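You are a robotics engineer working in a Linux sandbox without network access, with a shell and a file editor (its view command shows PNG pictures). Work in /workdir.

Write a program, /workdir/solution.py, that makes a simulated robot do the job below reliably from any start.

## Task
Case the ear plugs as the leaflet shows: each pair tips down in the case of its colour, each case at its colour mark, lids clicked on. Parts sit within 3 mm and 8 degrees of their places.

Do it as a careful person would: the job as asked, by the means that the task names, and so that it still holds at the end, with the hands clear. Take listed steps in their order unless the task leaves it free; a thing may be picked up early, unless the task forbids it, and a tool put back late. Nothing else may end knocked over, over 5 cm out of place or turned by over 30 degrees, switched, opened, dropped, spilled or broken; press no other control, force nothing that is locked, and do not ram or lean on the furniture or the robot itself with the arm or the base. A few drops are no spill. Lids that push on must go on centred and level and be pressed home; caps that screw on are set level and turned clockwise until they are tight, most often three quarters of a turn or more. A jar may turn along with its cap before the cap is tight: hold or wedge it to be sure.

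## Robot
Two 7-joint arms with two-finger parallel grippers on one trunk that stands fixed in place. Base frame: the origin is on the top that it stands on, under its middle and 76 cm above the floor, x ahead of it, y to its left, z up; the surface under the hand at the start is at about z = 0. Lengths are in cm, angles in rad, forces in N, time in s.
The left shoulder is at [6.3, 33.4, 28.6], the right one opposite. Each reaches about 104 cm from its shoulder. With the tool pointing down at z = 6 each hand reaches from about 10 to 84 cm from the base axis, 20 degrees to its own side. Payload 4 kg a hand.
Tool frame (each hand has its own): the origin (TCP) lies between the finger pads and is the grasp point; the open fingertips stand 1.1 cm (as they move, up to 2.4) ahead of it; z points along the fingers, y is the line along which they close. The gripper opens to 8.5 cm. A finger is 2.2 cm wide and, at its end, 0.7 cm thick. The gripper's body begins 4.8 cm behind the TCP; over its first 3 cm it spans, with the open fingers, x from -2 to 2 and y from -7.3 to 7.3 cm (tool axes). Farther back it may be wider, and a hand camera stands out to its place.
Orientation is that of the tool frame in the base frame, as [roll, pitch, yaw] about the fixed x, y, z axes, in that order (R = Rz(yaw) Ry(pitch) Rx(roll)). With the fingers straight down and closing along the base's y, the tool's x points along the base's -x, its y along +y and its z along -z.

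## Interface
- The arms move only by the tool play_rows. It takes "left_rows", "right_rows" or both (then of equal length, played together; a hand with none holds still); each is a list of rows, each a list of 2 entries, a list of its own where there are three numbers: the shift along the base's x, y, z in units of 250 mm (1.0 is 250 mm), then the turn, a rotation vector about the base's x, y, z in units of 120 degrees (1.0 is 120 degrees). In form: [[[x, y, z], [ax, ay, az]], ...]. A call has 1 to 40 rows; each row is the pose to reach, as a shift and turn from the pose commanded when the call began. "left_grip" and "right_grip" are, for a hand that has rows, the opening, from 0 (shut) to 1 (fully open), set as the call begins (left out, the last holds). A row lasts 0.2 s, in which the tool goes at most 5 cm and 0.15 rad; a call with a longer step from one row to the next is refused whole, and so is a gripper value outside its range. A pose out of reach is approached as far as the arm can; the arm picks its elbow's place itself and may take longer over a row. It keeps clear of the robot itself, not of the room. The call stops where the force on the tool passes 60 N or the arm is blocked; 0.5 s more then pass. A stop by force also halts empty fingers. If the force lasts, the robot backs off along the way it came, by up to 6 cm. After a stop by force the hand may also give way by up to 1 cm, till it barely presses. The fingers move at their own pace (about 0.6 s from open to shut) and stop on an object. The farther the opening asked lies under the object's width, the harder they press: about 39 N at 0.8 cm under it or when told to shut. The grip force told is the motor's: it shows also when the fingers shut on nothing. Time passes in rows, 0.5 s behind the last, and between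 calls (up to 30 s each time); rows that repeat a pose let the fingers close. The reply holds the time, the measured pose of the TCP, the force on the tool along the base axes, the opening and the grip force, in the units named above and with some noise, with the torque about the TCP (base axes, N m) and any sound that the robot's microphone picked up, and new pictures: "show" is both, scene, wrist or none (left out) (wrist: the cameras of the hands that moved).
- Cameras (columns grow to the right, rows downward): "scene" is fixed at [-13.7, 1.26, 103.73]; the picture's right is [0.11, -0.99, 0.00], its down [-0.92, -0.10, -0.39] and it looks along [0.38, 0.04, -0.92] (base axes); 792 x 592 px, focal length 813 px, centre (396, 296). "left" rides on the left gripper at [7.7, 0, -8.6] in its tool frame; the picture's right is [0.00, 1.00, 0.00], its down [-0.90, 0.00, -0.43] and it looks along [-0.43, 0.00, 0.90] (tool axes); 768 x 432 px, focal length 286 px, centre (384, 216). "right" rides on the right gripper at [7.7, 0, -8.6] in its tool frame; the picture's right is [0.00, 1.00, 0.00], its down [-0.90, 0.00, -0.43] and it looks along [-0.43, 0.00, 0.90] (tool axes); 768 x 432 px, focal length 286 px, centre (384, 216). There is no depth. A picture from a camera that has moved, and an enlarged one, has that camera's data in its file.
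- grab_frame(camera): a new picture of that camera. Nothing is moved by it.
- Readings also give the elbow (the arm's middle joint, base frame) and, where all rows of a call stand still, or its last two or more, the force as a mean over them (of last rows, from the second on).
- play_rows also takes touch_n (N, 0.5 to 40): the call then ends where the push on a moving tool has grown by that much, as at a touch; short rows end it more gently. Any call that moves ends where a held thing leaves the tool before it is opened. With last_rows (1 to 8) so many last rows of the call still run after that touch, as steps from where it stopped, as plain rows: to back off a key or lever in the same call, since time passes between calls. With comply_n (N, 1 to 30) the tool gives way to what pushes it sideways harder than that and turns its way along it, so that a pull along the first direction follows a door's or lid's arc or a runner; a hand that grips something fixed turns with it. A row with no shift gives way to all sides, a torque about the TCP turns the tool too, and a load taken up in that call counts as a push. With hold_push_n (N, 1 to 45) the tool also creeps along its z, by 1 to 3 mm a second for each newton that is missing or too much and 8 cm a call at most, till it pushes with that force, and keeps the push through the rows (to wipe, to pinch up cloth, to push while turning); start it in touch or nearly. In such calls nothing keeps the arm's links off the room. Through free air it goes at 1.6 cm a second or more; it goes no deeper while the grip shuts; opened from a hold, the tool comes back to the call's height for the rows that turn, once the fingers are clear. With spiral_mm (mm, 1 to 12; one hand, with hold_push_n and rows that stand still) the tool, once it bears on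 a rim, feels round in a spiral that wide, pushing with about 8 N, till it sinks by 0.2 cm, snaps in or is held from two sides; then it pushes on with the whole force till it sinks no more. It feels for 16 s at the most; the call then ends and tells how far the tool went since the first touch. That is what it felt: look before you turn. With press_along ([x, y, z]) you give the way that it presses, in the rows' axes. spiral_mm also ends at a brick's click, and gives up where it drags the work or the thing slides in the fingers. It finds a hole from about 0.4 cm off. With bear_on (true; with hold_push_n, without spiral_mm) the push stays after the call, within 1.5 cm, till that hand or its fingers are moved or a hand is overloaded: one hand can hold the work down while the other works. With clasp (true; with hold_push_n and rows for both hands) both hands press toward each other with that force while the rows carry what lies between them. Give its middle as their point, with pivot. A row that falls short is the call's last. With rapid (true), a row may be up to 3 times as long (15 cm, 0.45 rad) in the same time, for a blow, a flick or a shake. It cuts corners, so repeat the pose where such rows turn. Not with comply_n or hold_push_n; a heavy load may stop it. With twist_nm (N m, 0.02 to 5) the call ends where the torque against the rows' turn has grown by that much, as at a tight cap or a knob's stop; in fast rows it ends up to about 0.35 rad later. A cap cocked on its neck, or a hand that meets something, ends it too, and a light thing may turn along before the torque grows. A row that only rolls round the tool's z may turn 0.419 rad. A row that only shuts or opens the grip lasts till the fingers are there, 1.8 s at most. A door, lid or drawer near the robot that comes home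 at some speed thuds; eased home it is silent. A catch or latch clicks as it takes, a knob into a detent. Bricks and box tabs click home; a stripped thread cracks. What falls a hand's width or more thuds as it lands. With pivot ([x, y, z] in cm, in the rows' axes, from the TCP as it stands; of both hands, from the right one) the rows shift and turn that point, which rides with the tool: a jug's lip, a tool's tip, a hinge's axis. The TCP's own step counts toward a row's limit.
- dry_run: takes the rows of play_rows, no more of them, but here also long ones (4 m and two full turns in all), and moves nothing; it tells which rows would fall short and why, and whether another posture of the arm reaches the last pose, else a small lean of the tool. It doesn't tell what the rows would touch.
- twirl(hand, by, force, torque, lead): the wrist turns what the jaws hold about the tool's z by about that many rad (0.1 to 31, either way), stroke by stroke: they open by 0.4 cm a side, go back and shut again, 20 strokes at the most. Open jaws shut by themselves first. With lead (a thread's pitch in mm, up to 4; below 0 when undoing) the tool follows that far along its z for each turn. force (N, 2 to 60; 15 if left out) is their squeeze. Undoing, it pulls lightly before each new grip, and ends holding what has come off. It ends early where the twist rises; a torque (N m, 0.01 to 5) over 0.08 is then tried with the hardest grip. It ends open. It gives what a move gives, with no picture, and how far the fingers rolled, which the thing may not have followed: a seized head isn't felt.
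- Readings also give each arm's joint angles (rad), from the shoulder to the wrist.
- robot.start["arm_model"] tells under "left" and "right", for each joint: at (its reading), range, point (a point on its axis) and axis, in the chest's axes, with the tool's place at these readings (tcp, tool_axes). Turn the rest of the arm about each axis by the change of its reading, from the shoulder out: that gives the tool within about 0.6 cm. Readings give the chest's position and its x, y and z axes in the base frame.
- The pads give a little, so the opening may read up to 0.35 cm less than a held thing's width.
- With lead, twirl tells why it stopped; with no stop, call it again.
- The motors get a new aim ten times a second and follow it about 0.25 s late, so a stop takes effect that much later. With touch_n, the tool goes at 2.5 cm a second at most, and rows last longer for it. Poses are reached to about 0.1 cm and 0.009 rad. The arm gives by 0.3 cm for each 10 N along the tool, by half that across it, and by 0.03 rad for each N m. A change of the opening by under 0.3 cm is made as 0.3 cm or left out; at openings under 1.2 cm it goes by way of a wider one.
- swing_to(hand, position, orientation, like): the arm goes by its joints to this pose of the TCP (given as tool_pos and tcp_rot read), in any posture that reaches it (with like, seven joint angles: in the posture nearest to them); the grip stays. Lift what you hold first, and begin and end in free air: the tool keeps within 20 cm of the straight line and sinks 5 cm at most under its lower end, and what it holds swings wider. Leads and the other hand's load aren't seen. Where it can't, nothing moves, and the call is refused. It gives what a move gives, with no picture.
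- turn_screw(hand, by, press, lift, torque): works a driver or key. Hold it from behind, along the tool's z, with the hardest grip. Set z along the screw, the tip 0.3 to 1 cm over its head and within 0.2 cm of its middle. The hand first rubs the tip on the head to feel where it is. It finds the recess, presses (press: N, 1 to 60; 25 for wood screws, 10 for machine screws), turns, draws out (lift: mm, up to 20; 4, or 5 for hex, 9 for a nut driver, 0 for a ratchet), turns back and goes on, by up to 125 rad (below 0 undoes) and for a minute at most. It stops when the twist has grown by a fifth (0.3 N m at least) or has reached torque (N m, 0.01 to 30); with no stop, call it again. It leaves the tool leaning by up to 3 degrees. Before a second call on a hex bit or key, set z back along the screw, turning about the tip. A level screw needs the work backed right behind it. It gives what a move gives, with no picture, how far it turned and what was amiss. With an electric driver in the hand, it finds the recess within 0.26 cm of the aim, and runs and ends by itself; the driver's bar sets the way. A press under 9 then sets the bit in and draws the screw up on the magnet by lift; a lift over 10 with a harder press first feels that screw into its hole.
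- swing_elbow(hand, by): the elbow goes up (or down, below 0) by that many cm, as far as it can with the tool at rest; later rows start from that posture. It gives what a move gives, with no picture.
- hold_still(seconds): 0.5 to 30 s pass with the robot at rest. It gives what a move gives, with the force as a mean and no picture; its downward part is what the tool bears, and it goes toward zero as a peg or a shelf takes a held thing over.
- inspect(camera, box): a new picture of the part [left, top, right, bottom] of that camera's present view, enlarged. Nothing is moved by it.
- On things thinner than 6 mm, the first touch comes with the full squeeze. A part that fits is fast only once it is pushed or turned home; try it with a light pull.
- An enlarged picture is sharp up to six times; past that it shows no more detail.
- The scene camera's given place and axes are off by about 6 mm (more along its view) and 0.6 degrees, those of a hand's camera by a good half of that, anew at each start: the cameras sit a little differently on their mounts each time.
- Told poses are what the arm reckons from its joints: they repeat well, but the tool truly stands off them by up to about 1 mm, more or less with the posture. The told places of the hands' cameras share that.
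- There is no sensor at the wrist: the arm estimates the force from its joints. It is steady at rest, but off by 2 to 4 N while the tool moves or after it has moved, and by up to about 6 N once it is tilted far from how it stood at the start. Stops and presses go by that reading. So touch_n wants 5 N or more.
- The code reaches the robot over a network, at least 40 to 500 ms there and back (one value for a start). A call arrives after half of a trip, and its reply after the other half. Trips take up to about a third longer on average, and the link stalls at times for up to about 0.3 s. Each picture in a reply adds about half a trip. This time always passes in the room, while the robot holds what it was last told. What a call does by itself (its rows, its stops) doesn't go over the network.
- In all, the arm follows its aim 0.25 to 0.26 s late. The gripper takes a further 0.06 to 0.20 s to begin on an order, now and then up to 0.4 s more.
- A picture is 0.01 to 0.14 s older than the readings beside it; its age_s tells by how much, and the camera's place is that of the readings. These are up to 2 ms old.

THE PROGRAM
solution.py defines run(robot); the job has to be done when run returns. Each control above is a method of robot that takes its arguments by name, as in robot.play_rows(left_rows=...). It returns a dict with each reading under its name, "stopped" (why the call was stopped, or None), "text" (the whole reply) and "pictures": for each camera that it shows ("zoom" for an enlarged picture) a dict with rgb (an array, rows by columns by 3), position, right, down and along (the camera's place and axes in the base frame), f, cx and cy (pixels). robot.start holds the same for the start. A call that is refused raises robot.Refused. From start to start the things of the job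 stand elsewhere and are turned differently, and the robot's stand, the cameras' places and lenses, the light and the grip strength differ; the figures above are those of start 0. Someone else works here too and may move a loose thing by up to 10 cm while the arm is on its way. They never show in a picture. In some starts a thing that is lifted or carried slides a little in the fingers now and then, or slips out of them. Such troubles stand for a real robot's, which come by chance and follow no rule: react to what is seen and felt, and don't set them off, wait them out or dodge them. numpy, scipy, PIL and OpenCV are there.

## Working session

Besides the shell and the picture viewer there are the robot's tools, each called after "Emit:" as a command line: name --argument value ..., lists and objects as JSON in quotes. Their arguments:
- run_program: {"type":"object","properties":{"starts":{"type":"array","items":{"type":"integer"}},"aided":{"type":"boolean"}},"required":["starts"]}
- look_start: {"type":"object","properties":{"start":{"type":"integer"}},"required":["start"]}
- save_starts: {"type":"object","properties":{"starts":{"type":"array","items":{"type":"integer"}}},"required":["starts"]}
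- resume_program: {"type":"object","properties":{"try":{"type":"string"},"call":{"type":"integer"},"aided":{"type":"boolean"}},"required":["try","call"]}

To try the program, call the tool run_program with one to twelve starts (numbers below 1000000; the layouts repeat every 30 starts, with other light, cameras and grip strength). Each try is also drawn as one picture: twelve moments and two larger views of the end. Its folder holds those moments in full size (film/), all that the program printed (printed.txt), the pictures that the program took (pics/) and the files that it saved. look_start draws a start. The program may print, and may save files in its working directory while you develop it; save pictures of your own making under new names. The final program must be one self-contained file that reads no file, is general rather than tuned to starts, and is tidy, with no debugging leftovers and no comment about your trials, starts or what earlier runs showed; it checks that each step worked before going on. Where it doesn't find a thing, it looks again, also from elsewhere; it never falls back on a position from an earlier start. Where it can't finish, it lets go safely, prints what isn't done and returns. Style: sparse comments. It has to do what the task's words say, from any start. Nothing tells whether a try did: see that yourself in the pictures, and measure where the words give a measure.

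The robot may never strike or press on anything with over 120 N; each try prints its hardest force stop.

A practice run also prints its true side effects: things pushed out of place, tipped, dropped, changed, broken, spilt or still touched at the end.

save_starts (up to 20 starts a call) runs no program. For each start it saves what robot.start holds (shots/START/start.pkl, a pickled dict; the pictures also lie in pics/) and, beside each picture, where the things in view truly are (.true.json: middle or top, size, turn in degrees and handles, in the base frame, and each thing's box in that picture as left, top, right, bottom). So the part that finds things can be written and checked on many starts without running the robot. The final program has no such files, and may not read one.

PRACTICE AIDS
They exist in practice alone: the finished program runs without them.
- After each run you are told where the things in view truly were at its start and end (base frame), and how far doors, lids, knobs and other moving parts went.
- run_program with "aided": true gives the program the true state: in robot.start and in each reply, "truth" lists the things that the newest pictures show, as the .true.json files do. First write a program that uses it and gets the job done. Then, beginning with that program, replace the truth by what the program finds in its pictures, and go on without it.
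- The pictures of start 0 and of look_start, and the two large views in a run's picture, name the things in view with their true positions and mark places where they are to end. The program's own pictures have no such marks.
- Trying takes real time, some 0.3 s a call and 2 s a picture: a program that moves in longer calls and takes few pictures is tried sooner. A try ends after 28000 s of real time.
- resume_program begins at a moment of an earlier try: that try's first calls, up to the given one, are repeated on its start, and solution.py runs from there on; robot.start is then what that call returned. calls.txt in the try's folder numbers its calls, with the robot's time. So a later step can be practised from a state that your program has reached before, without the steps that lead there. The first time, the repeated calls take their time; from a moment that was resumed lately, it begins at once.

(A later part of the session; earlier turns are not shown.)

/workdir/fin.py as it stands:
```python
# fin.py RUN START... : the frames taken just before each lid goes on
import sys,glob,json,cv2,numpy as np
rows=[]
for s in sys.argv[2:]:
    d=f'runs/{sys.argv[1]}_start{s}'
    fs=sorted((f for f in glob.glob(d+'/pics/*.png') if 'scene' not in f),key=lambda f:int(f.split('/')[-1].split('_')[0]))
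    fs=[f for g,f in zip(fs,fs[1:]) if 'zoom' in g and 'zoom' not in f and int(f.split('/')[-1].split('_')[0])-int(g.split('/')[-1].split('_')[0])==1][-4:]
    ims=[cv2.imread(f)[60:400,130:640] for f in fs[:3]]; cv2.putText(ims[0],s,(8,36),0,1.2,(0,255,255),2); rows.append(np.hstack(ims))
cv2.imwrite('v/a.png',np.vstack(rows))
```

View /workdir/v/a.png

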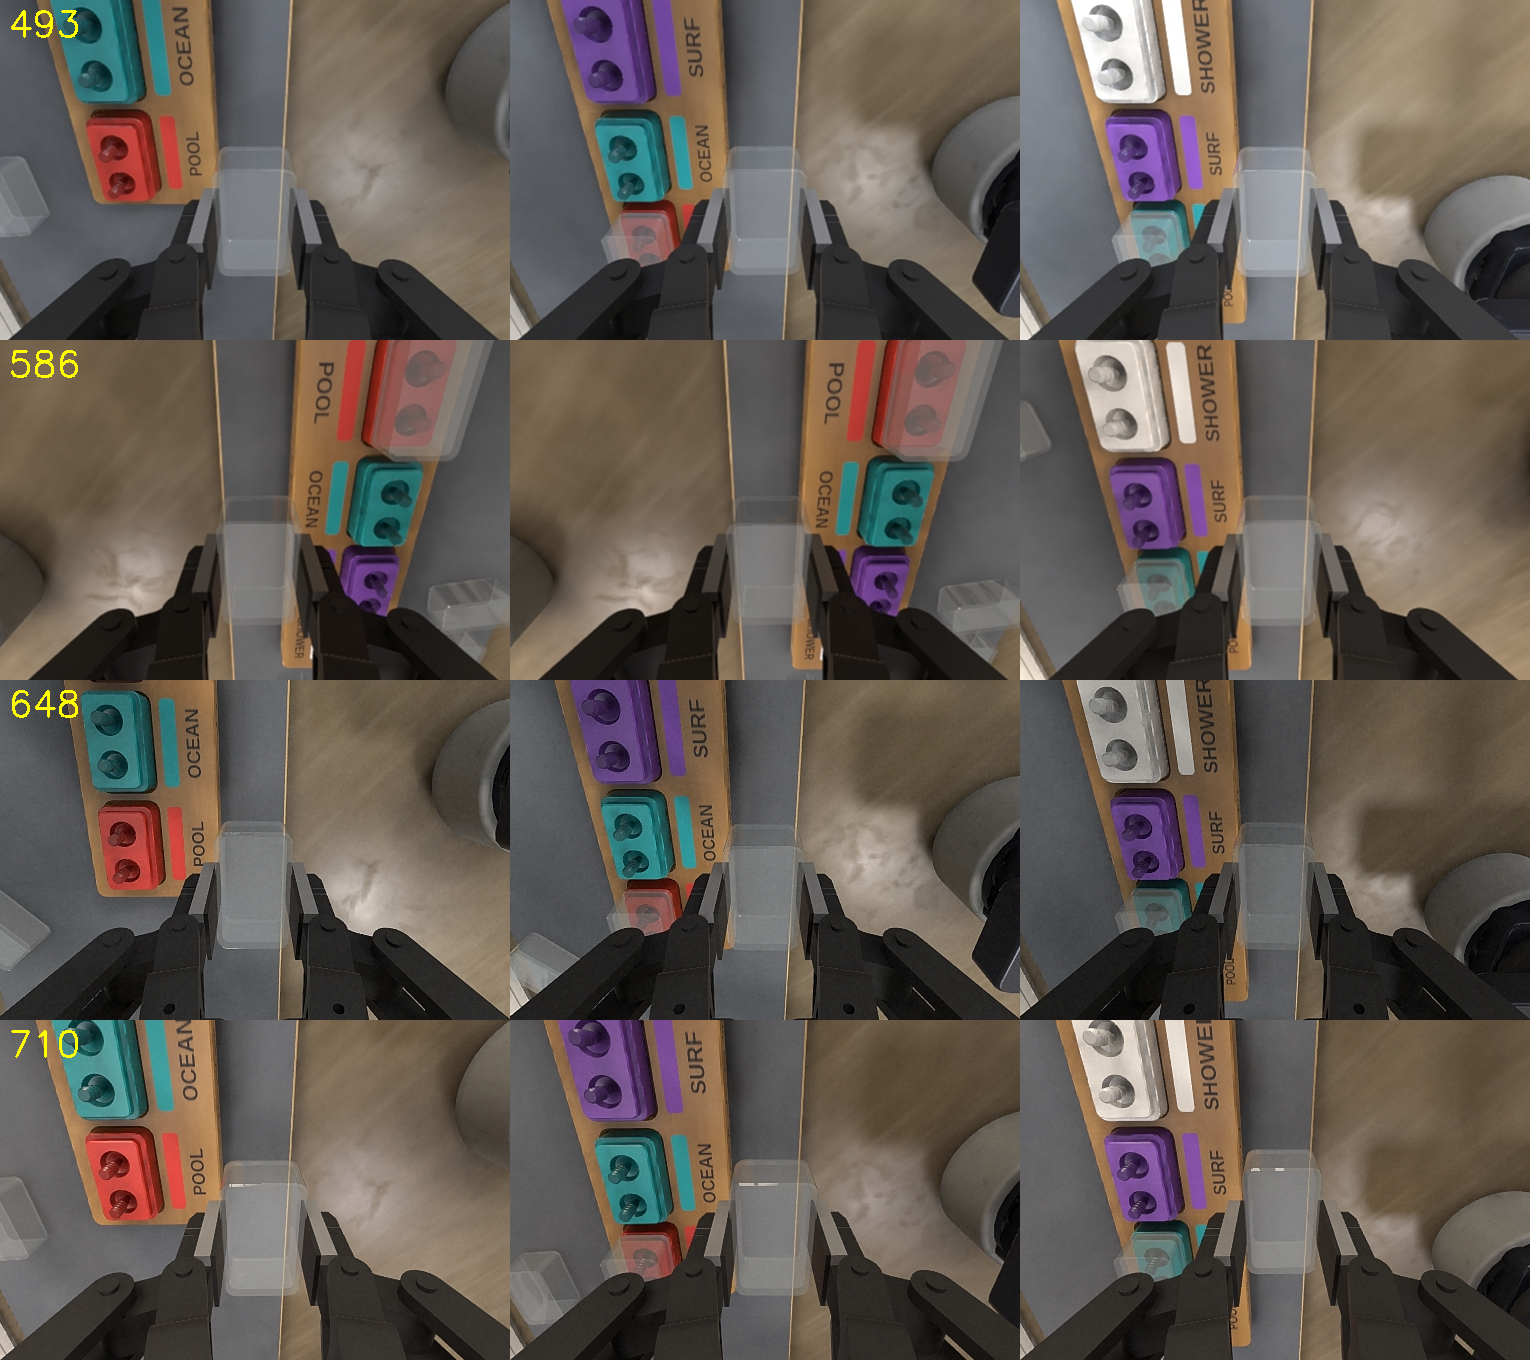

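Emit:
run_program --starts '[441,472,503,534,565,596,627,658,689,720]'

```text
start 441: the program ran to its end; ended at 804 s after 619 calls; force stops 0; side effects: none; picture: runs/062_start441/film.png
truly, at the start (base frame, cm): sample case middle [14.9, 22.7, 1.9], turned 173.0 degrees; sample ear plug middle [16.3, -33.8, 2.4], turned -176.0 degrees; sample ear plug middle [27.7, -24.0, 2.6], turned -90.0 degrees; sample case middle [26.9, 15.9, 2.1], turned 24.0 degrees; sample ear plug middle [17.0, -23.3, 2.4], turned 156.0 degrees; sample ear plug middle [32.7, -35.5, 2.4], turned 82.0 degrees; sample case middle [26.3, 23.9, 2.1], turned -28.0 degrees; sample ear plug middle [25.0, -38.9, 2.4], turned 0.0 degrees; sample ear plug middle [31.2, -30.7, 2.4], turned -5.0 degrees; sample case middle [14.1, 11.2, 1.8], turned -22.0 degrees; sample ear plug middle [14.8, -26.3, 1.5], turned -14.0 degrees; sample ear plug middle [27.7, -32.4, 2.6], turned -90.0 degrees; sample case lid middle [34.3, 6.5, 2.1], turned 45.0 degrees; sample case lid middle [35.3, -0.6, 2.1], turned -96.0 degrees; sample case lid middle [35.9, -8.7, 2.1], turned -28.0 degrees; sample case lid middle [37.1, -19.3, 2.1], turned 129.0 degrees
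truly, at the end (base frame, cm): sample case middle [25.5, 4.3, 3.5], turned -90.0 degrees; sample ear plug middle [25.5, 5.4, 4.4], turned -118.0 degrees; sample case middle [25.5, -1.9, 3.5], turned 90.0 degrees; sample ear plug middle [25.6, -0.8, 4.4], turned 162.0 degrees; sample ear plug middle [25.5, -3.1, 4.4], turned 74.0 degrees; sample case middle [25.5, -8.1, 3.5], turned -90.0 degrees; sample ear plug middle [25.6, -9.3, 4.4], turned 22.0 degrees; sample ear plug middle [25.6, -7.0, 4.4], turned 81.0 degrees; sample case middle [25.5, -14.3, 3.5], turned 90.0 degrees; sample ear plug middle [25.6, -13.2, 4.4], turned -92.0 degrees; sample ear plug middle [25.5, -15.5, 4.4], turned -77.0 degrees; sample case lid middle [25.5, 4.3, 5.4], turned 90.0 degrees; sample case lid middle [25.5, -1.9, 5.3], turned -90.0 degrees; sample case lid middle [25.6, -14.3, 5.4], turned -90.0 degrees; sample case lid middle [25.5, -8.1, 5.4], turned 90.0 degrees; camera swivel arm middle [25.6, -63.5, 38.3], turned to -0.0 degrees (shut -90.0, open 90.0)
truly, parts that move: camera swivel arm turns from -90 (shut) to 90 (open) degrees: -0 at the start, -0 to -0 on the way, -0 at the end
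teal case: the teal case isn't where it was
All done.

start 472: the program ran to its end; ended at 675 s after 566 calls; force stops 0; side effects: none; picture: runs/062_start472/film.png
truly, at the start (base frame, cm): sample case middle [26.3, 28.5, 2.1], turned -84.0 degrees; sample ear plug middle [22.3, -26.9, 2.4], turned -139.0 degrees; sample ear plug middle [38.5, -18.8, 2.4], turned -44.0 degrees; sample case middle [34.7, 19.5, 2.1], turned -98.0 degrees; sample ear plug middle [23.5, -17.0, 2.4], turned -63.0 degrees; sample ear plug middle [34.7, -35.6, 1.5], turned -65.0 degrees; sample case middle [32.6, 29.1, 2.1], turned 21.0 degrees; sample ear plug middle [30.8, -29.7, 2.4], turned -78.0 degrees; sample ear plug middle [36.9, -22.8, 2.4], turned 8.0 degrees; sample case middle [21.1, 23.7, 2.1], turned 88.0 degrees; sample ear plug middle [21.9, -24.0, 2.4], turned 6.0 degrees; sample ear plug middle [38.7, -26.2, 2.4], turned -24.0 degrees; sample case lid middle [40.3, 13.2, 2.1], turned -86.0 degrees; sample case lid middle [40.3, 4.4, 2.1], turned -96.0 degrees; sample case lid middle [41.1, -5.6, 2.1], turned -64.0 degrees; sample case lid middle [43.5, -13.6, 2.1], turned 90.0 degrees
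truly, at the end (base frame, cm): sample case middle [30.6, 9.3, 3.5], turned -90.0 degrees; sample ear plug middle [30.6, 8.1, 4.4], turned -135.0 degrees; sample ear plug middle [30.5, 10.4, 4.4], turned -43.0 degrees; sample case middle [30.5, 3.1, 3.5], turned -90.0 degrees; sample ear plug middle [30.5, 4.2, 4.4], turned -137.0 degrees; sample ear plug middle [30.5, 1.9, 4.4], turned -88.0 degrees; sample case middle [30.5, -3.1, 3.5], turned 90.0 degrees; sample ear plug middle [30.5, -4.3, 4.4], turned -77.0 degrees; sample ear plug middle [30.5, -2.0, 4.4], turned 6.0 degrees; sample case middle [30.5, -9.3, 3.5], turned 90.0 degrees; sample ear plug middle [30.6, -10.5, 4.4], turned 8.0 degrees; sample ear plug middle [30.5, -8.1, 4.4], turned -31.0 degrees; sample case lid middle [30.5, -3.1, 5.3], turned -90.0 degrees; sample case lid middle [30.5, -9.3, 5.4], turned -90.0 degrees; sample case lid middle [30.5, 3.1, 5.3], turned -90.0 degrees; sample case lid middle [30.6, 9.2, 5.4], turned 90.0 degrees
All done.

start 503: the program ran to its end; ended at 820 s after 685 calls; force stops 0; side effects: none; picture: runs/062_start503/film.png
truly, at the start (base frame, cm): sample case middle [25.2, 33.0, 2.1], turned -83.0 degrees; sample ear plug middle [22.4, -25.9, 2.4], turned 110.0 degrees; sample ear plug middle [32.7, -19.0, 2.6], turned -90.0 degrees; sample case middle [32.4, 20.4, 2.1], turned -101.0 degrees; sample ear plug middle [29.0, -16.9, 2.4], turned -124.0 degrees; sample ear plug middle [31.2, -36.6, 0.6], turned -167.0 degrees; sample case middle [37.0, 30.2, 2.1], turned -79.0 degrees; sample ear plug middle [22.7, -29.5, 1.5], turned 137.0 degrees; sample ear plug middle [32.7, -23.2, 2.6], turned -90.0 degrees; sample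 case middle [20.0, 25.0, 2.0], turned 17.0 degrees; sample ear plug middle [22.9, -22.3, 2.4], turned 141.0 degrees; sample ear plug middle [37.8, -24.9, 2.4], turned 139.0 degrees; sample case lid middle [40.0, 16.6, 2.1], turned 96.0 degrees; sample case lid middle [40.3, 4.4, 2.1], turned -96.0 degrees; sample case lid middle [40.3, -4.4, 2.1], turned -87.0 degrees; sample case lid middle [40.3, -13.2, 2.1], turned -92.0 degrees
truly, at the end (base frame, cm): sample case middle [30.6, 9.4, 3.5], turned -90.0 degrees; sample case middle [30.5, 3.1, 3.5], turned -90.0 degrees; sample ear plug middle [30.5, 4.2, 4.4], turned 158.0 degrees; sample ear plug middle [30.5, 1.9, 4.4], turned 46.0 degrees; sample case middle [30.5, -3.0, 3.5], turned -90.0 degrees; sample ear plug middle [30.4, -4.2, 4.4], turned 118.0 degrees; sample ear plug middle [30.5, -1.9, 4.4], turned -92.0 degrees; sample case middle [30.5, -9.3, 3.5], turned 90.0 degrees; sample ear plug middle [30.5, -10.5, 4.4], turned -138.0 degrees; sample ear plug middle [30.5, -8.2, 4.4], turned 138.0 degrees; sample case lid middle [30.5, -3.0, 5.3], turned 90.0 degrees; sample case lid middle [30.6, 9.4, 5.3], turned -90.0 degrees; sample case lid middle [30.5, -9.3, 5.3], turned -90.0 degrees; sample case lid middle [30.5, 3.1, 5.3], turned -90.0 degrees; mobile phone middle [25.3, -65.5, 32.4], turned -112.0 degrees; camera head middle [30.3, -59.6, 38.6], turned to -0.0 degrees (shut -45.0, open 45.0)
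truly, parts that move: camera head turns from -45 (shut) to 45 (open) degrees: -0 at the start, -0 to -0 on the way, -0 at the end
All done.

start 534: the program ran to its end; ended at 681 s after 566 calls; force stops 0; side effects: none; picture: runs/062_start534/film.png
truly, at the start (base frame, cm): sample case middle [18.1, 22.4, 2.1], turned -69.0 degrees; sample ear plug middle [17.9, -34.6, 2.4], turned 171.0 degrees; sample ear plug middle [33.6, -24.7, 2.4], turned 154.0 degrees; sample case middle [28.2, 12.6, 2.1], turned -111.0 degrees; sample ear plug middle [17.2, -22.0, 2.4], turned -43.0 degrees; sample ear plug middle [24.5, -37.9, 2.4], turned -51.0 degrees; sample case middle [24.9, 23.2, 2.1], turned -62.0 degrees; sample ear plug middle [20.8, -41.1, 1.5], turned 41.0 degrees; sample ear plug middle [27.7, -28.2, 2.6], turned -90.0 degrees; sample case middle [13.9, 10.2, 1.6], turned 94.0 degrees; sample ear plug middle [17.6, -26.9, 2.4], turned 2.0 degrees; sample ear plug middle [33.5, -33.1, 2.4], turned -104.0 degrees; sample case lid middle [35.3, 8.2, 2.1], turned -86.0 degrees; sample case lid middle [36.4, -0.1, 2.1], turned 10.0 degrees; sample case lid middle [35.3, -9.4, 2.1], turned -87.0 degrees; sample case lid middle [39.0, -19.0, 2.1], turned -74.0 degrees
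truly, at the end (base frame, cm): sample case middle [25.6, 4.2, 3.5], turned -90.0 degrees; sample case middle [25.5, -1.9, 3.5], turned -90.0 degrees; sample ear plug middle [25.5, -3.1, 4.4], turned -47.0 degrees; sample case middle [25.6, -8.2, 3.5], turned -90.0 degrees; sample ear plug middle [25.6, -7.0, 4.4], turned 30.0 degrees; sample ear plug middle [25.5, -9.3, 4.4], turned -101.0 degrees; sample case middle [25.5, -14.3, 3.5], turned 90.0 degrees; sample ear plug middle [25.5, -13.2, 4.4], turned 2.0 degrees; sample ear plug middle [25.5, -15.5, 4.4], turned -106.0 degrees; sample case lid middle [25.6, -8.2, 5.4], turned -90.0 degrees; sample case lid middle [25.5, -14.3, 5.3], turned 90.0 degrees; sample case lid middle [25.5, -1.9, 5.3], turned -90.0 degrees; sample case lid middle [25.6, 4.2, 5.3], turned -90.0 degrees; camera head middle [25.3, -64.6, 38.6], turned to -0.0 degrees (shut -45.0, open 45.0); camera swivel arm middle [25.6, -63.5, 38.3], turned to -0.0 degrees (shut -90.0, open 90.0); mobile phone middle [20.3, -70.5, 32.4], turned -112.0 degrees
truly, parts that move: camera head turns from -45 (shut) to 45 (open) degrees: -0 at the start, -0 to -0 on the way, -0 at the end; camera swivel arm turns from -90 (shut) to 90 (open) degrees: -0 at the start, -0 to -0 on the way, -0 at the end
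All done.

start 565: the program ran to its end; ended at 798 s after 637 calls; force stops 0; side effects: none; picture: runs/062_start565/film.png
truly, at the start (base frame, cm): sample ear plug middle [32.3, -25.9, 2.4], turned -87.0 degrees; sample case middle [28.7, 16.3, 2.1], turned 82.0 degrees; sample ear plug middle [24.3, -37.9, 2.4], turned 79.0 degrees; sample case middle [29.4, 26.5, 2.1], turned -132.0 degrees; sample ear plug middle [27.7, -28.2, 2.6], turned -90.0 degrees; sample case middle [17.9, 17.1, 2.1], turned -82.0 degrees; sample ear plug middle [24.1, -34.6, 2.4], turned 173.0 degrees; sample case lid middle [35.8, 12.7, 2.1], turned -91.0 degrees; sample case lid middle [36.7, 4.8, 2.1], turned 86.0 degrees; sample case lid middle [35.3, -9.4, 2.1], turned -87.0 degrees; sample case lid middle [36.7, -19.1, 2.1], turned 125.0 degrees; sampler leaflet middle [51.0, 8.5, 13.3], turned -90.0 degrees; sample stand middle [24.3, -5.0, 2.0], turned -90.0 degrees; grey parts board middle [27.5, -5.0, 1.4], turned -90.0 degrees; demonstration ear block middle [21.5, 43.4, 2.1], turned -90.0 degrees; ear plug case lid middle [60.3, -18.7, 2.8], turned to 26.0 degrees (shut 0.0, open 170.0)
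truly, at the end (base frame, cm): sample case middle [25.5, 4.3, 3.5], turned 90.0 degrees; sample case middle [25.5, -1.9, 3.5], turned 90.0 degrees; sample case middle [25.5, -8.1, 3.5], turned -90.0 degrees; sample ear plug middle [25.5, -6.9, 4.4], turned 135.0 degrees; sample ear plug middle [25.5, -9.2, 4.4], turned -100.0 degrees; sample case middle [25.5, -14.3, 3.5], turned -90.0 degrees; sample ear plug middle [25.6, -13.2, 4.4], turned 166.0 degrees; sample ear plug middle [25.5, -15.5, 4.4], turned 78.0 degrees; sample case lid middle [25.5, -14.3, 5.3], turned -90.0 degrees; sample case lid middle [25.5, 4.3, 5.3], turned 90.0 degrees; sample case lid middle [25.5, -1.9, 5.3], turned -90.0 degrees; sample case lid middle [25.5, -8.1, 5.3], turned 90.0 degrees; camera head middle [25.3, -64.5, 38.6], turned to -0.0 degrees (shut -45.0, open 45.0); mobile phone middle [20.3, -70.4, 32.4], turned -112.0 degrees; pocket camera middle [25.0, -65.1, 33.4], turned -112.0 degrees; table tripod middle [25.1, -62.7, 18.2], turned -90.0 degrees
truly, parts that move: ear plug case lid turns from 0 (shut) to 170 (open) degrees: 26 at the start, 26 to 26 on the way, 26 at the end; right mouse button slides from 0 (shut) to 1 (open) mm: -0 at the start, -0 to -0 on the way, -0 at the end; left mouse button slides from 0 (shut) to 1 (open) mm: -0 at the start, -0 to -0 on the way, -0 at the end; camera head turns from -45 (shut) to 45 (open) degrees: -0 at the start, -0 to -0 on the way, -0 at the end; mouse wheel turns from 0 (shut) to 360 (open) degrees: -0 at the start, -0 to -0 on the way, -0 at the end
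teal plug: the left arm didn't get there: stopped in row 5 (left hand): the held thing left the tool; the commanded pose is now the measured one
All done.

start 596: the program ran to its end; ended at 682 s after 622 calls; force stops 0; side effects: none; picture: runs/062_start596/film.png
truly, at the start (base frame, cm): sample case middle [27.1, 37.6, 2.1], turned 26.0 degrees; sample ear plug middle [24.3, -25.1, 2.4], turned 139.0 degrees; sample ear plug middle [36.3, -11.6, 2.4], turned 15.0 degrees; sample case middle [33.3, 22.7, 2.1], turned 128.0 degrees; sample ear plug middle [23.9, -11.7, 2.4], turned -100.0 degrees; sample ear plug middle [29.3, -27.6, 2.4], turned -86.0 degrees; sample case middle [34.6, 35.7, 2.1], turned -59.0 degrees; sample ear plug middle [21.3, -28.3, 2.4], turned -97.0 degrees; sample ear plug middle [35.6, -19.6, 2.4], turned 124.0 degrees; sample case middle [19.6, 24.8, 1.9], turned -3.0 degrees; sample ear plug middle [22.5, -19.9, 2.4], turned -19.0 degrees; sample ear plug middle [32.7, -22.4, 2.6], turned -90.0 degrees; sample case lid middle [40.3, 18.2, 2.1], turned -86.0 degrees; sample case lid middle [40.3, 9.4, 2.1], turned -96.0 degrees; sample case lid middle [40.3, 0.6, 2.1], turned -87.0 degrees; sample case lid middle [41.1, -9.1, 2.1], turned -87.0 degrees
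truly, at the end (base frame, cm): sample case middle [30.5, 14.3, 3.5], turned 90.0 degrees; sample ear plug middle [30.5, 13.2, 4.4], turned 136.0 degrees; sample ear plug middle [30.5, 15.5, 4.4], turned 74.0 degrees; sample case middle [30.5, 8.1, 3.5], turned 90.0 degrees; sample ear plug middle [30.6, 6.9, 4.4], turned -13.0 degrees; sample ear plug middle [30.5, 9.2, 4.4], turned 6.0 degrees; sample case middle [30.5, 1.9, 3.5], turned -90.0 degrees; sample ear plug middle [30.5, 3.1, 4.4], turned -96.0 degrees; sample ear plug middle [30.5, 0.8, 4.4], turned -144.0 degrees; sample case middle [30.5, -4.3, 3.5], turned -90.0 degrees; sample ear plug middle [30.5, -3.2, 4.4], turned -17.0 degrees; sample ear plug middle [30.5, -5.4, 4.4], turned -89.0 degrees; sample case lid middle [30.5, 1.9, 5.4], turned -90.0 degrees; sample case lid middle [30.5, 14.3, 5.4], turned -90.0 degrees; sample case lid middle [30.5, 8.1, 5.3], turned -90.0 degrees; sample case lid middle [30.5, -4.3, 5.3], turned -90.0 degrees
purple case: the purple case isn't where it was
All done.

start 627: the program ran to its end; ended at 1052 s after 734 calls; force stops 0; side effects: none; picture: runs/062_start627/film.png
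truly, at the start (base frame, cm): sample case middle [14.2, 26.3, 1.8], turned 148.0 degrees; sample ear plug middle [21.3, -32.4, 2.6], turned -90.0 degrees; sample ear plug middle [24.1, -26.5, 2.4], turned -159.0 degrees; sample case middle [24.3, 12.6, 2.1], turned 84.0 degrees; sample ear plug middle [14.0, -20.8, 0.6], turned -94.0 degrees; sample ear plug middle [27.9, -40.8, 1.5], turned -86.0 degrees; sample case middle [27.6, 20.4, 2.1], turned -167.0 degrees; sample ear plug middle [14.6, -38.3, 1.5], turned -127.0 degrees; sample ear plug middle [27.7, -28.2, 2.6], turned -90.0 degrees; sample case middle [15.7, 15.1, 2.1], turned -30.0 degrees; sample ear plug middle [14.7, -28.4, 1.5], turned 110.0 degrees; sample ear plug middle [32.7, -33.9, 2.4], turned 93.0 degrees; sample case lid middle [35.3, 8.2, 2.1], turned -86.0 degrees; sample case lid middle [35.3, -0.6, 2.1], turned -96.0 degrees; sample case lid middle [35.3, -9.4, 2.1], turned -87.0 degrees; sample case lid middle [35.3, -18.2, 2.1], turned -92.0 degrees
truly, at the end (base frame, cm): sample case middle [25.5, 4.2, 3.5], turned 90.0 degrees; sample ear plug middle [25.5, 3.1, 4.4], turned -83.0 degrees; sample ear plug middle [25.5, 5.4, 4.4], turned -80.0 degrees; sample case middle [25.5, -1.9, 3.5], turned 90.0 degrees; sample ear plug middle [25.5, -3.1, 4.4], turned 89.0 degrees; sample ear plug middle [25.5, -0.7, 4.4], turned -78.0 degrees; sample case middle [25.5, -8.2, 3.5], turned -90.0 degrees; sample ear plug middle [25.6, -7.0, 4.4], turned -51.0 degrees; sample ear plug middle [25.6, -9.3, 4.4], turned -13.0 degrees; sample case middle [25.6, -14.4, 3.5], turned -90.0 degrees; sample ear plug middle [25.6, -15.5, 4.4], turned 16.0 degrees; sample ear plug middle [25.6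, -13.2, 4.4], turned 111.0 degrees; sample case lid middle [25.6, -8.2, 5.4], turned -90.0 degrees; sample case lid middle [25.5, 4.2, 5.3], turned -90.0 degrees; sample case lid middle [25.6, -14.4, 5.3], turned -90.0 degrees; sample case lid middle [25.5, -1.9, 5.4], turned -90.0 degrees
teal plug: the left arm didn't get there: stopped in row 4 (left hand): the held thing left the tool; the commanded pose is now the measured one
teal lid: the clear lid isn't where it was
All done.

start 658: the program ran to its end; ended at 866 s after 723 calls; force stops 0; side effects: none; picture: runs/062_start658/film.png
truly, at the start (base frame, cm): sample case middle [22.6, 35.6, 1.9], turned -25.0 degrees; sample ear plug middle [18.2, -25.0, 2.4], turned -107.0 degrees; sample ear plug middle [31.8, -20.7, 2.4], turned -147.0 degrees; sample case middle [33.0, 22.2, 2.1], turned 175.0 degrees; sample ear plug middle [18.4, -17.8, 2.4], turned -54.0 degrees; sample ear plug middle [27.0, -36.5, 0.6], turned -173.0 degrees; sample case middle [30.9, 32.5, 2.1], turned 106.0 degrees; sample ear plug middle [17.0, -35.7, 1.5], turned -165.0 degrees; sample ear plug middle [27.7, -23.2, 2.6], turned -90.0 degrees; sample case middle [14.2, 21.8, 1.7], turned 88.0 degrees; sample ear plug middle [21.3, -23.2, 2.6], turned -90.0 degrees; sample ear plug middle [33.6, -26.9, 2.4], turned 158.0 degrees; sample case lid middle [35.3, 13.2, 2.1], turned -86.0 degrees; sample case lid middle [35.3, 4.4, 2.1], turned -96.0 degrees; sample case lid middle [35.3, -4.4, 2.1], turned -87.0 degrees; sample case lid middle [35.3, -13.2, 2.1], turned -92.0 degrees
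truly, at the end (base frame, cm): sample case middle [25.5, 9.4, 3.5], turned -90.0 degrees; sample ear plug middle [25.5, 8.2, 4.4], turned -21.0 degrees; sample ear plug middle [25.5, 10.5, 4.4], turned -140.0 degrees; sample case middle [25.6, 3.2, 3.5], turned 90.0 degrees; sample ear plug middle [25.6, 4.3, 4.4], turned 36.0 degrees; sample ear plug middle [25.5, 2.0, 4.4], turned 45.0 degrees; sample case middle [25.5, -3.1, 3.5], turned 90.0 degrees; sample ear plug middle [25.5, -1.9, 4.4], turned 109.0 degrees; sample ear plug middle [25.5, -4.2, 4.4], turned -92.0 degrees; sample case middle [25.5, -9.3, 3.5], turned 90.0 degrees; sample ear plug middle [25.4, -10.5, 4.4], turned -97.0 degrees; sample ear plug middle [25.5, -8.2, 4.4], turned 147.0 degrees; sample case lid middle [25.5, -3.1, 5.3], turned -90.0 degrees; sample case lid middle [25.6, 3.2, 5.3], turned -90.0 degrees; sample case lid middle [25.5, 9.4, 5.3], turned -90.0 degrees; sample case lid middle [25.4, -9.3, 5.4], turned -90.0 degrees
teal lid: the clear lid isn't where it was
All done.

start 689: the program ran to its end; ended at 715 s after 576 calls; force stops 0; side effects: none; picture: runs/062_start689/film.png
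truly, at the start (base frame, cm): sample case middle [22.3, 26.6, 2.1], turned -177.0 degrees; sample ear plug middle [30.0, -27.1, 2.4], turned -178.0 degrees; sample ear plug middle [34.9, -16.4, 2.4], turned 95.0 degrees; sample case middle [34.7, 19.5, 2.1], turned -98.0 degrees; sample ear plug middle [26.3, -16.3, 2.4], turned 106.0 degrees; sample ear plug middle [38.3, -32.4, 2.4], turned 60.0 degrees; sample case middle [36.9, 33.0, 2.1], turned -121.0 degrees; sample ear plug middle [24.2, -30.6, 2.4], turned -165.0 degrees; sample ear plug middle [32.7, -23.2, 2.6], turned -90.0 degrees; sample case middle [28.0, 17.5, 2.1], turned 114.0 degrees; sample ear plug middle [19.5, -25.3, 1.5], turned -158.0 degrees; sample ear plug middle [32.7, -27.4, 2.6], turned -90.0 degrees; sample case lid middle [40.3, 13.2, 2.1], turned -86.0 degrees; sample case lid middle [40.3, 4.4, 2.1], turned -96.0 degrees; sample case lid middle [40.3, -4.4, 2.1], turned -87.0 degrees; sample case lid middle [40.3, -13.2, 2.1], turned -92.0 degrees
truly, at the end (base frame, cm): sample case middle [30.5, 9.3, 3.5], turned -90.0 degrees; sample ear plug middle [30.5, 10.5, 4.4], turned -87.0 degrees; sample ear plug middle [30.4, 8.2, 4.4], turned -19.0 degrees; sample case middle [30.5, 3.1, 3.5], turned -90.0 degrees; sample ear plug middle [30.5, 2.0, 4.4], turned 106.0 degrees; sample ear plug middle [30.5, 4.2, 4.4], turned 46.0 degrees; sample case middle [30.6, -3.2, 3.5], turned -90.0 degrees; sample ear plug middle [30.5, -4.3, 4.4], turned -164.0 degrees; sample ear plug middle [30.6, -2.0, 4.4], turned -103.0 degrees; sample case middle [30.5, -9.3, 3.5], turned 90.0 degrees; sample ear plug middle [30.5, -8.1, 4.4], turned -164.0 degrees; sample ear plug middle [30.5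, -10.4, 4.4], turned -93.0 degrees; sample case lid middle [30.5, -9.3, 5.4], turned -90.0 degrees; sample case lid middle [30.6, -3.2, 5.3], turned -90.0 degrees; sample case lid middle [30.5, 9.3, 5.3], turned -90.0 degrees; sample case lid middle [30.5, 3.1, 5.4], turned -90.0 degrees
All done.

start 720: the program ran to its end; ended at 672 s after 574 calls; force stops 0; side effects: none; picture: runs/062_start720/film.png
truly, at the start (base frame, cm): sample ear plug middle [26.3, -27.4, 2.6], turned -90.0 degrees; sample ear plug middle [32.7, -19.0, 2.6], turned -90.0 degrees; sample case middle [30.8, 19.5, 2.1], turned 38.0 degrees; sample ear plug middle [22.7, -20.3, 2.4], turned -78.0 degrees; sample ear plug middle [36.2, -31.6, 2.4], turned 18.0 degrees; sample case middle [34.5, 26.9, 2.1], turned -121.0 degrees; sample ear plug middle [19.3, -29.1, 1.5], turned 32.0 degrees; sample ear plug middle [29.3, -25.9, 2.4], turned -53.0 degrees; sample case middle [21.5, 18.4, 2.1], turned 134.0 degrees; sample ear plug middle [21.5, -25.0, 2.4], turned -26.0 degrees; sample ear plug middle [32.7, -27.4, 2.6], turned -90.0 degrees; sample case lid middle [40.3, 13.2, 2.1], turned -86.0 degrees; sample case lid middle [39.3, 6.5, 2.1], turned 19.0 degrees; sample case lid middle [40.3, -4.4, 2.1], turned -87.0 degrees; sample case lid middle [44.4, -15.8, 2.1], turned -146.0 degrees; sample stand middle [29.3, 0.0, 2.0], turned -90.0 degrees
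truly, at the end (base frame, cm): sample case middle [30.5, 9.3, 3.5], turned -90.0 degrees; sample ear plug middle [30.5, 8.1, 4.4], turned -62.0 degrees; sample ear plug middle [30.5, 10.4, 4.4], turned -86.0 degrees; sample case middle [30.6, 3.0, 3.5], turned 90.0 degrees; sample ear plug middle [30.6, 4.2, 4.4], turned 13.0 degrees; sample ear plug middle [30.6, 1.9, 4.4], turned 104.0 degrees; sample case middle [30.5, -3.1, 3.5], turned -90.0 degrees; sample ear plug middle [30.6, -2.0, 4.4], turned 35.0 degrees; sample ear plug middle [30.5, -4.3, 4.4], turned 42.0 degrees; sample case middle [30.6, -9.4, 3.5], turned 90.0 degrees; sample ear plug middle [30.6, -8.2, 4.4], turned -19.0 degrees; sample ear plug middle [30.6, -10.5, 4.4], turned -100.0 degrees; sample case lid middle [30.5, 9.3, 5.3], turned -90.0 degrees; sample case lid middle [30.6, 3.0, 5.3], turned 90.0 degrees; sample case lid middle [30.5, -3.1, 5.4], turned -90.0 degrees; sample case lid middle [30.6, -9.4, 5.3], turned -90.0 degrees
truly, parts that move: right mouse button slides from 0 (shut) to 1 (open) mm: -0 at the start, -0 to -0 on the way, -0 at the end
All done.
```

```bash
cd /workdir && python fin.py 062 441 503 534 565 && cmp solution.py final_v61.py && cmp solution.py runs/062_start720/solution.py && echo same; cat runs/06[012]_start*/printed.txt | sed 's/^[a-z]* \(case\|plug\|lid\): /\1: /; s/stopped in row [0-9]* ([a-z]* hand)//; s/the \(left\|right\) arm//; s/\(red\|teal\|purple\|white\) //' | cut -c1-90 | sort | uniq -c
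```

```text
same
     30 All done.
      6 case:  didn't get there: : the held thing left the tool; the commanded pose is now the mea
      5 case: the case isn't where it was
      2 lid: the clear lid isn't where it was
      7 plug:  didn't get there: : the held thing left the tool; the commanded pose is now the mea
      1 plug: the plug can't be got at
```

View /workdir/v/a.png

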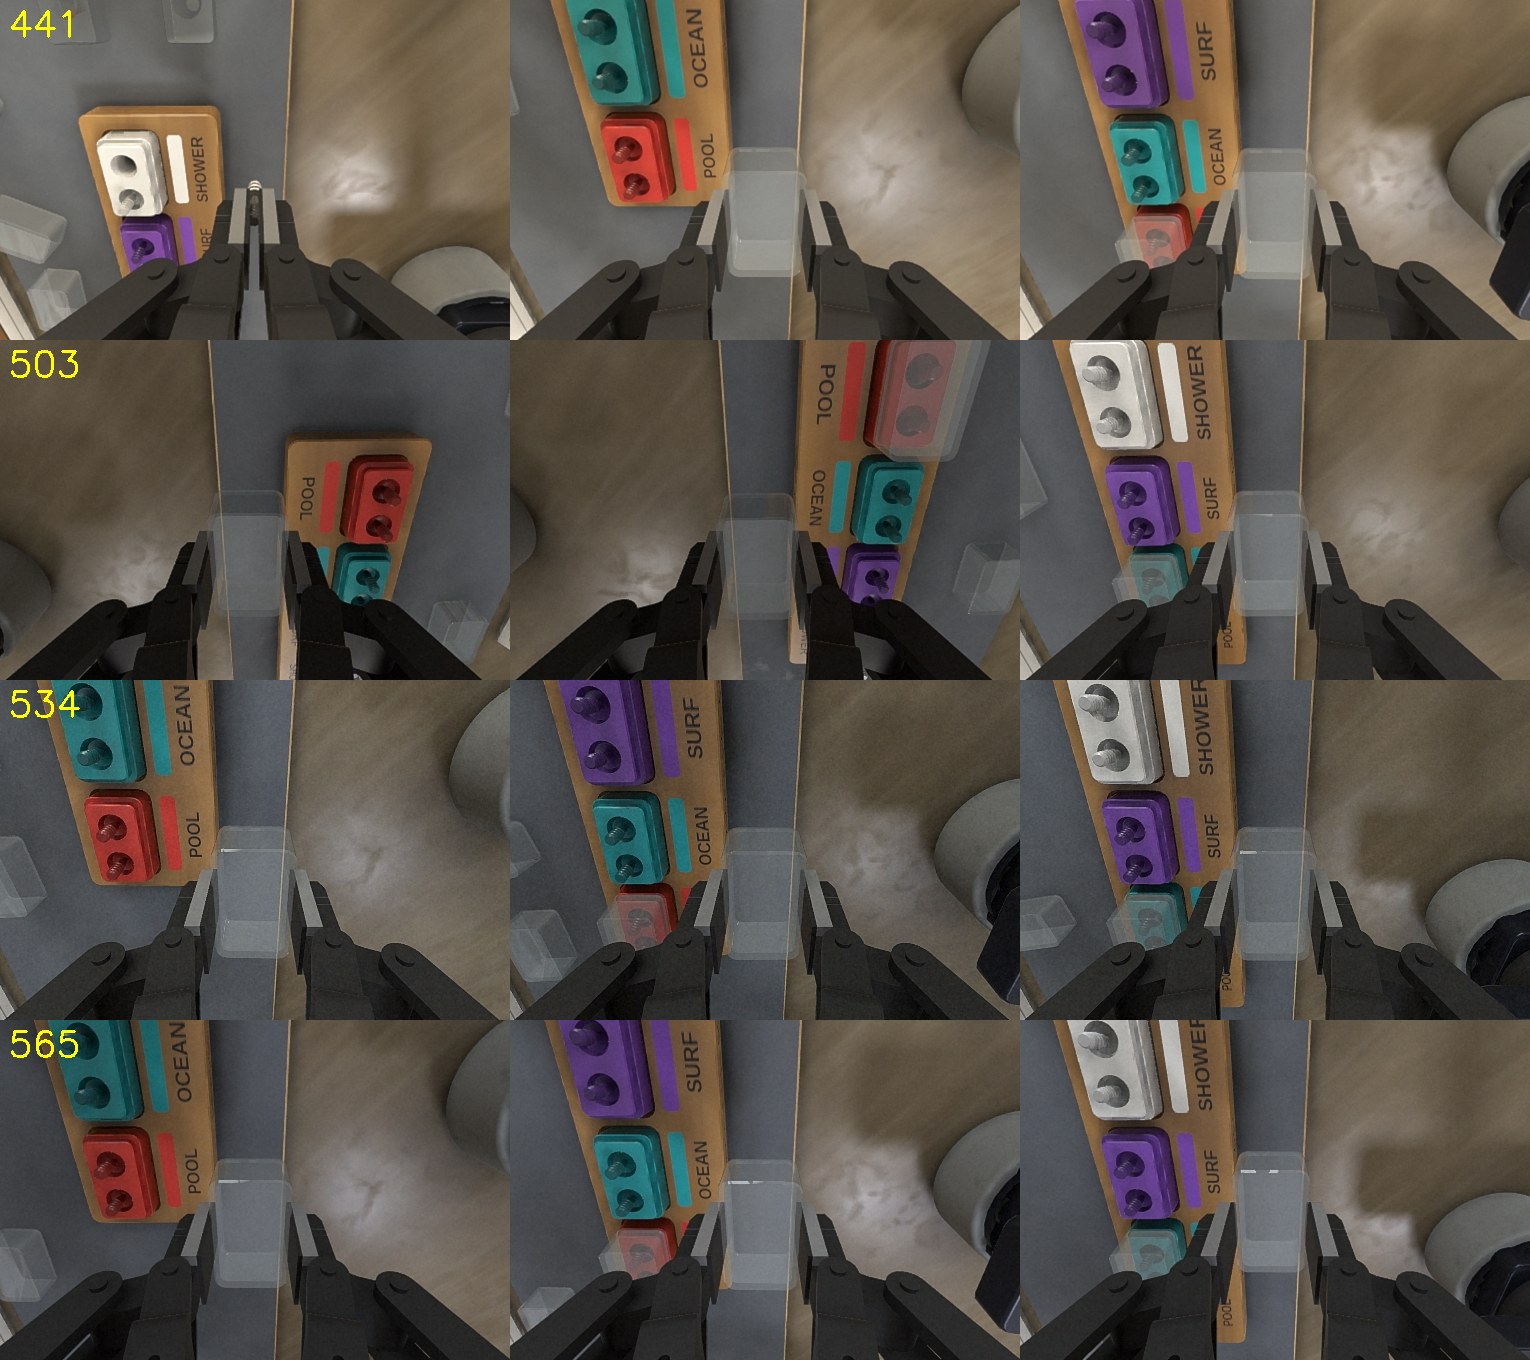

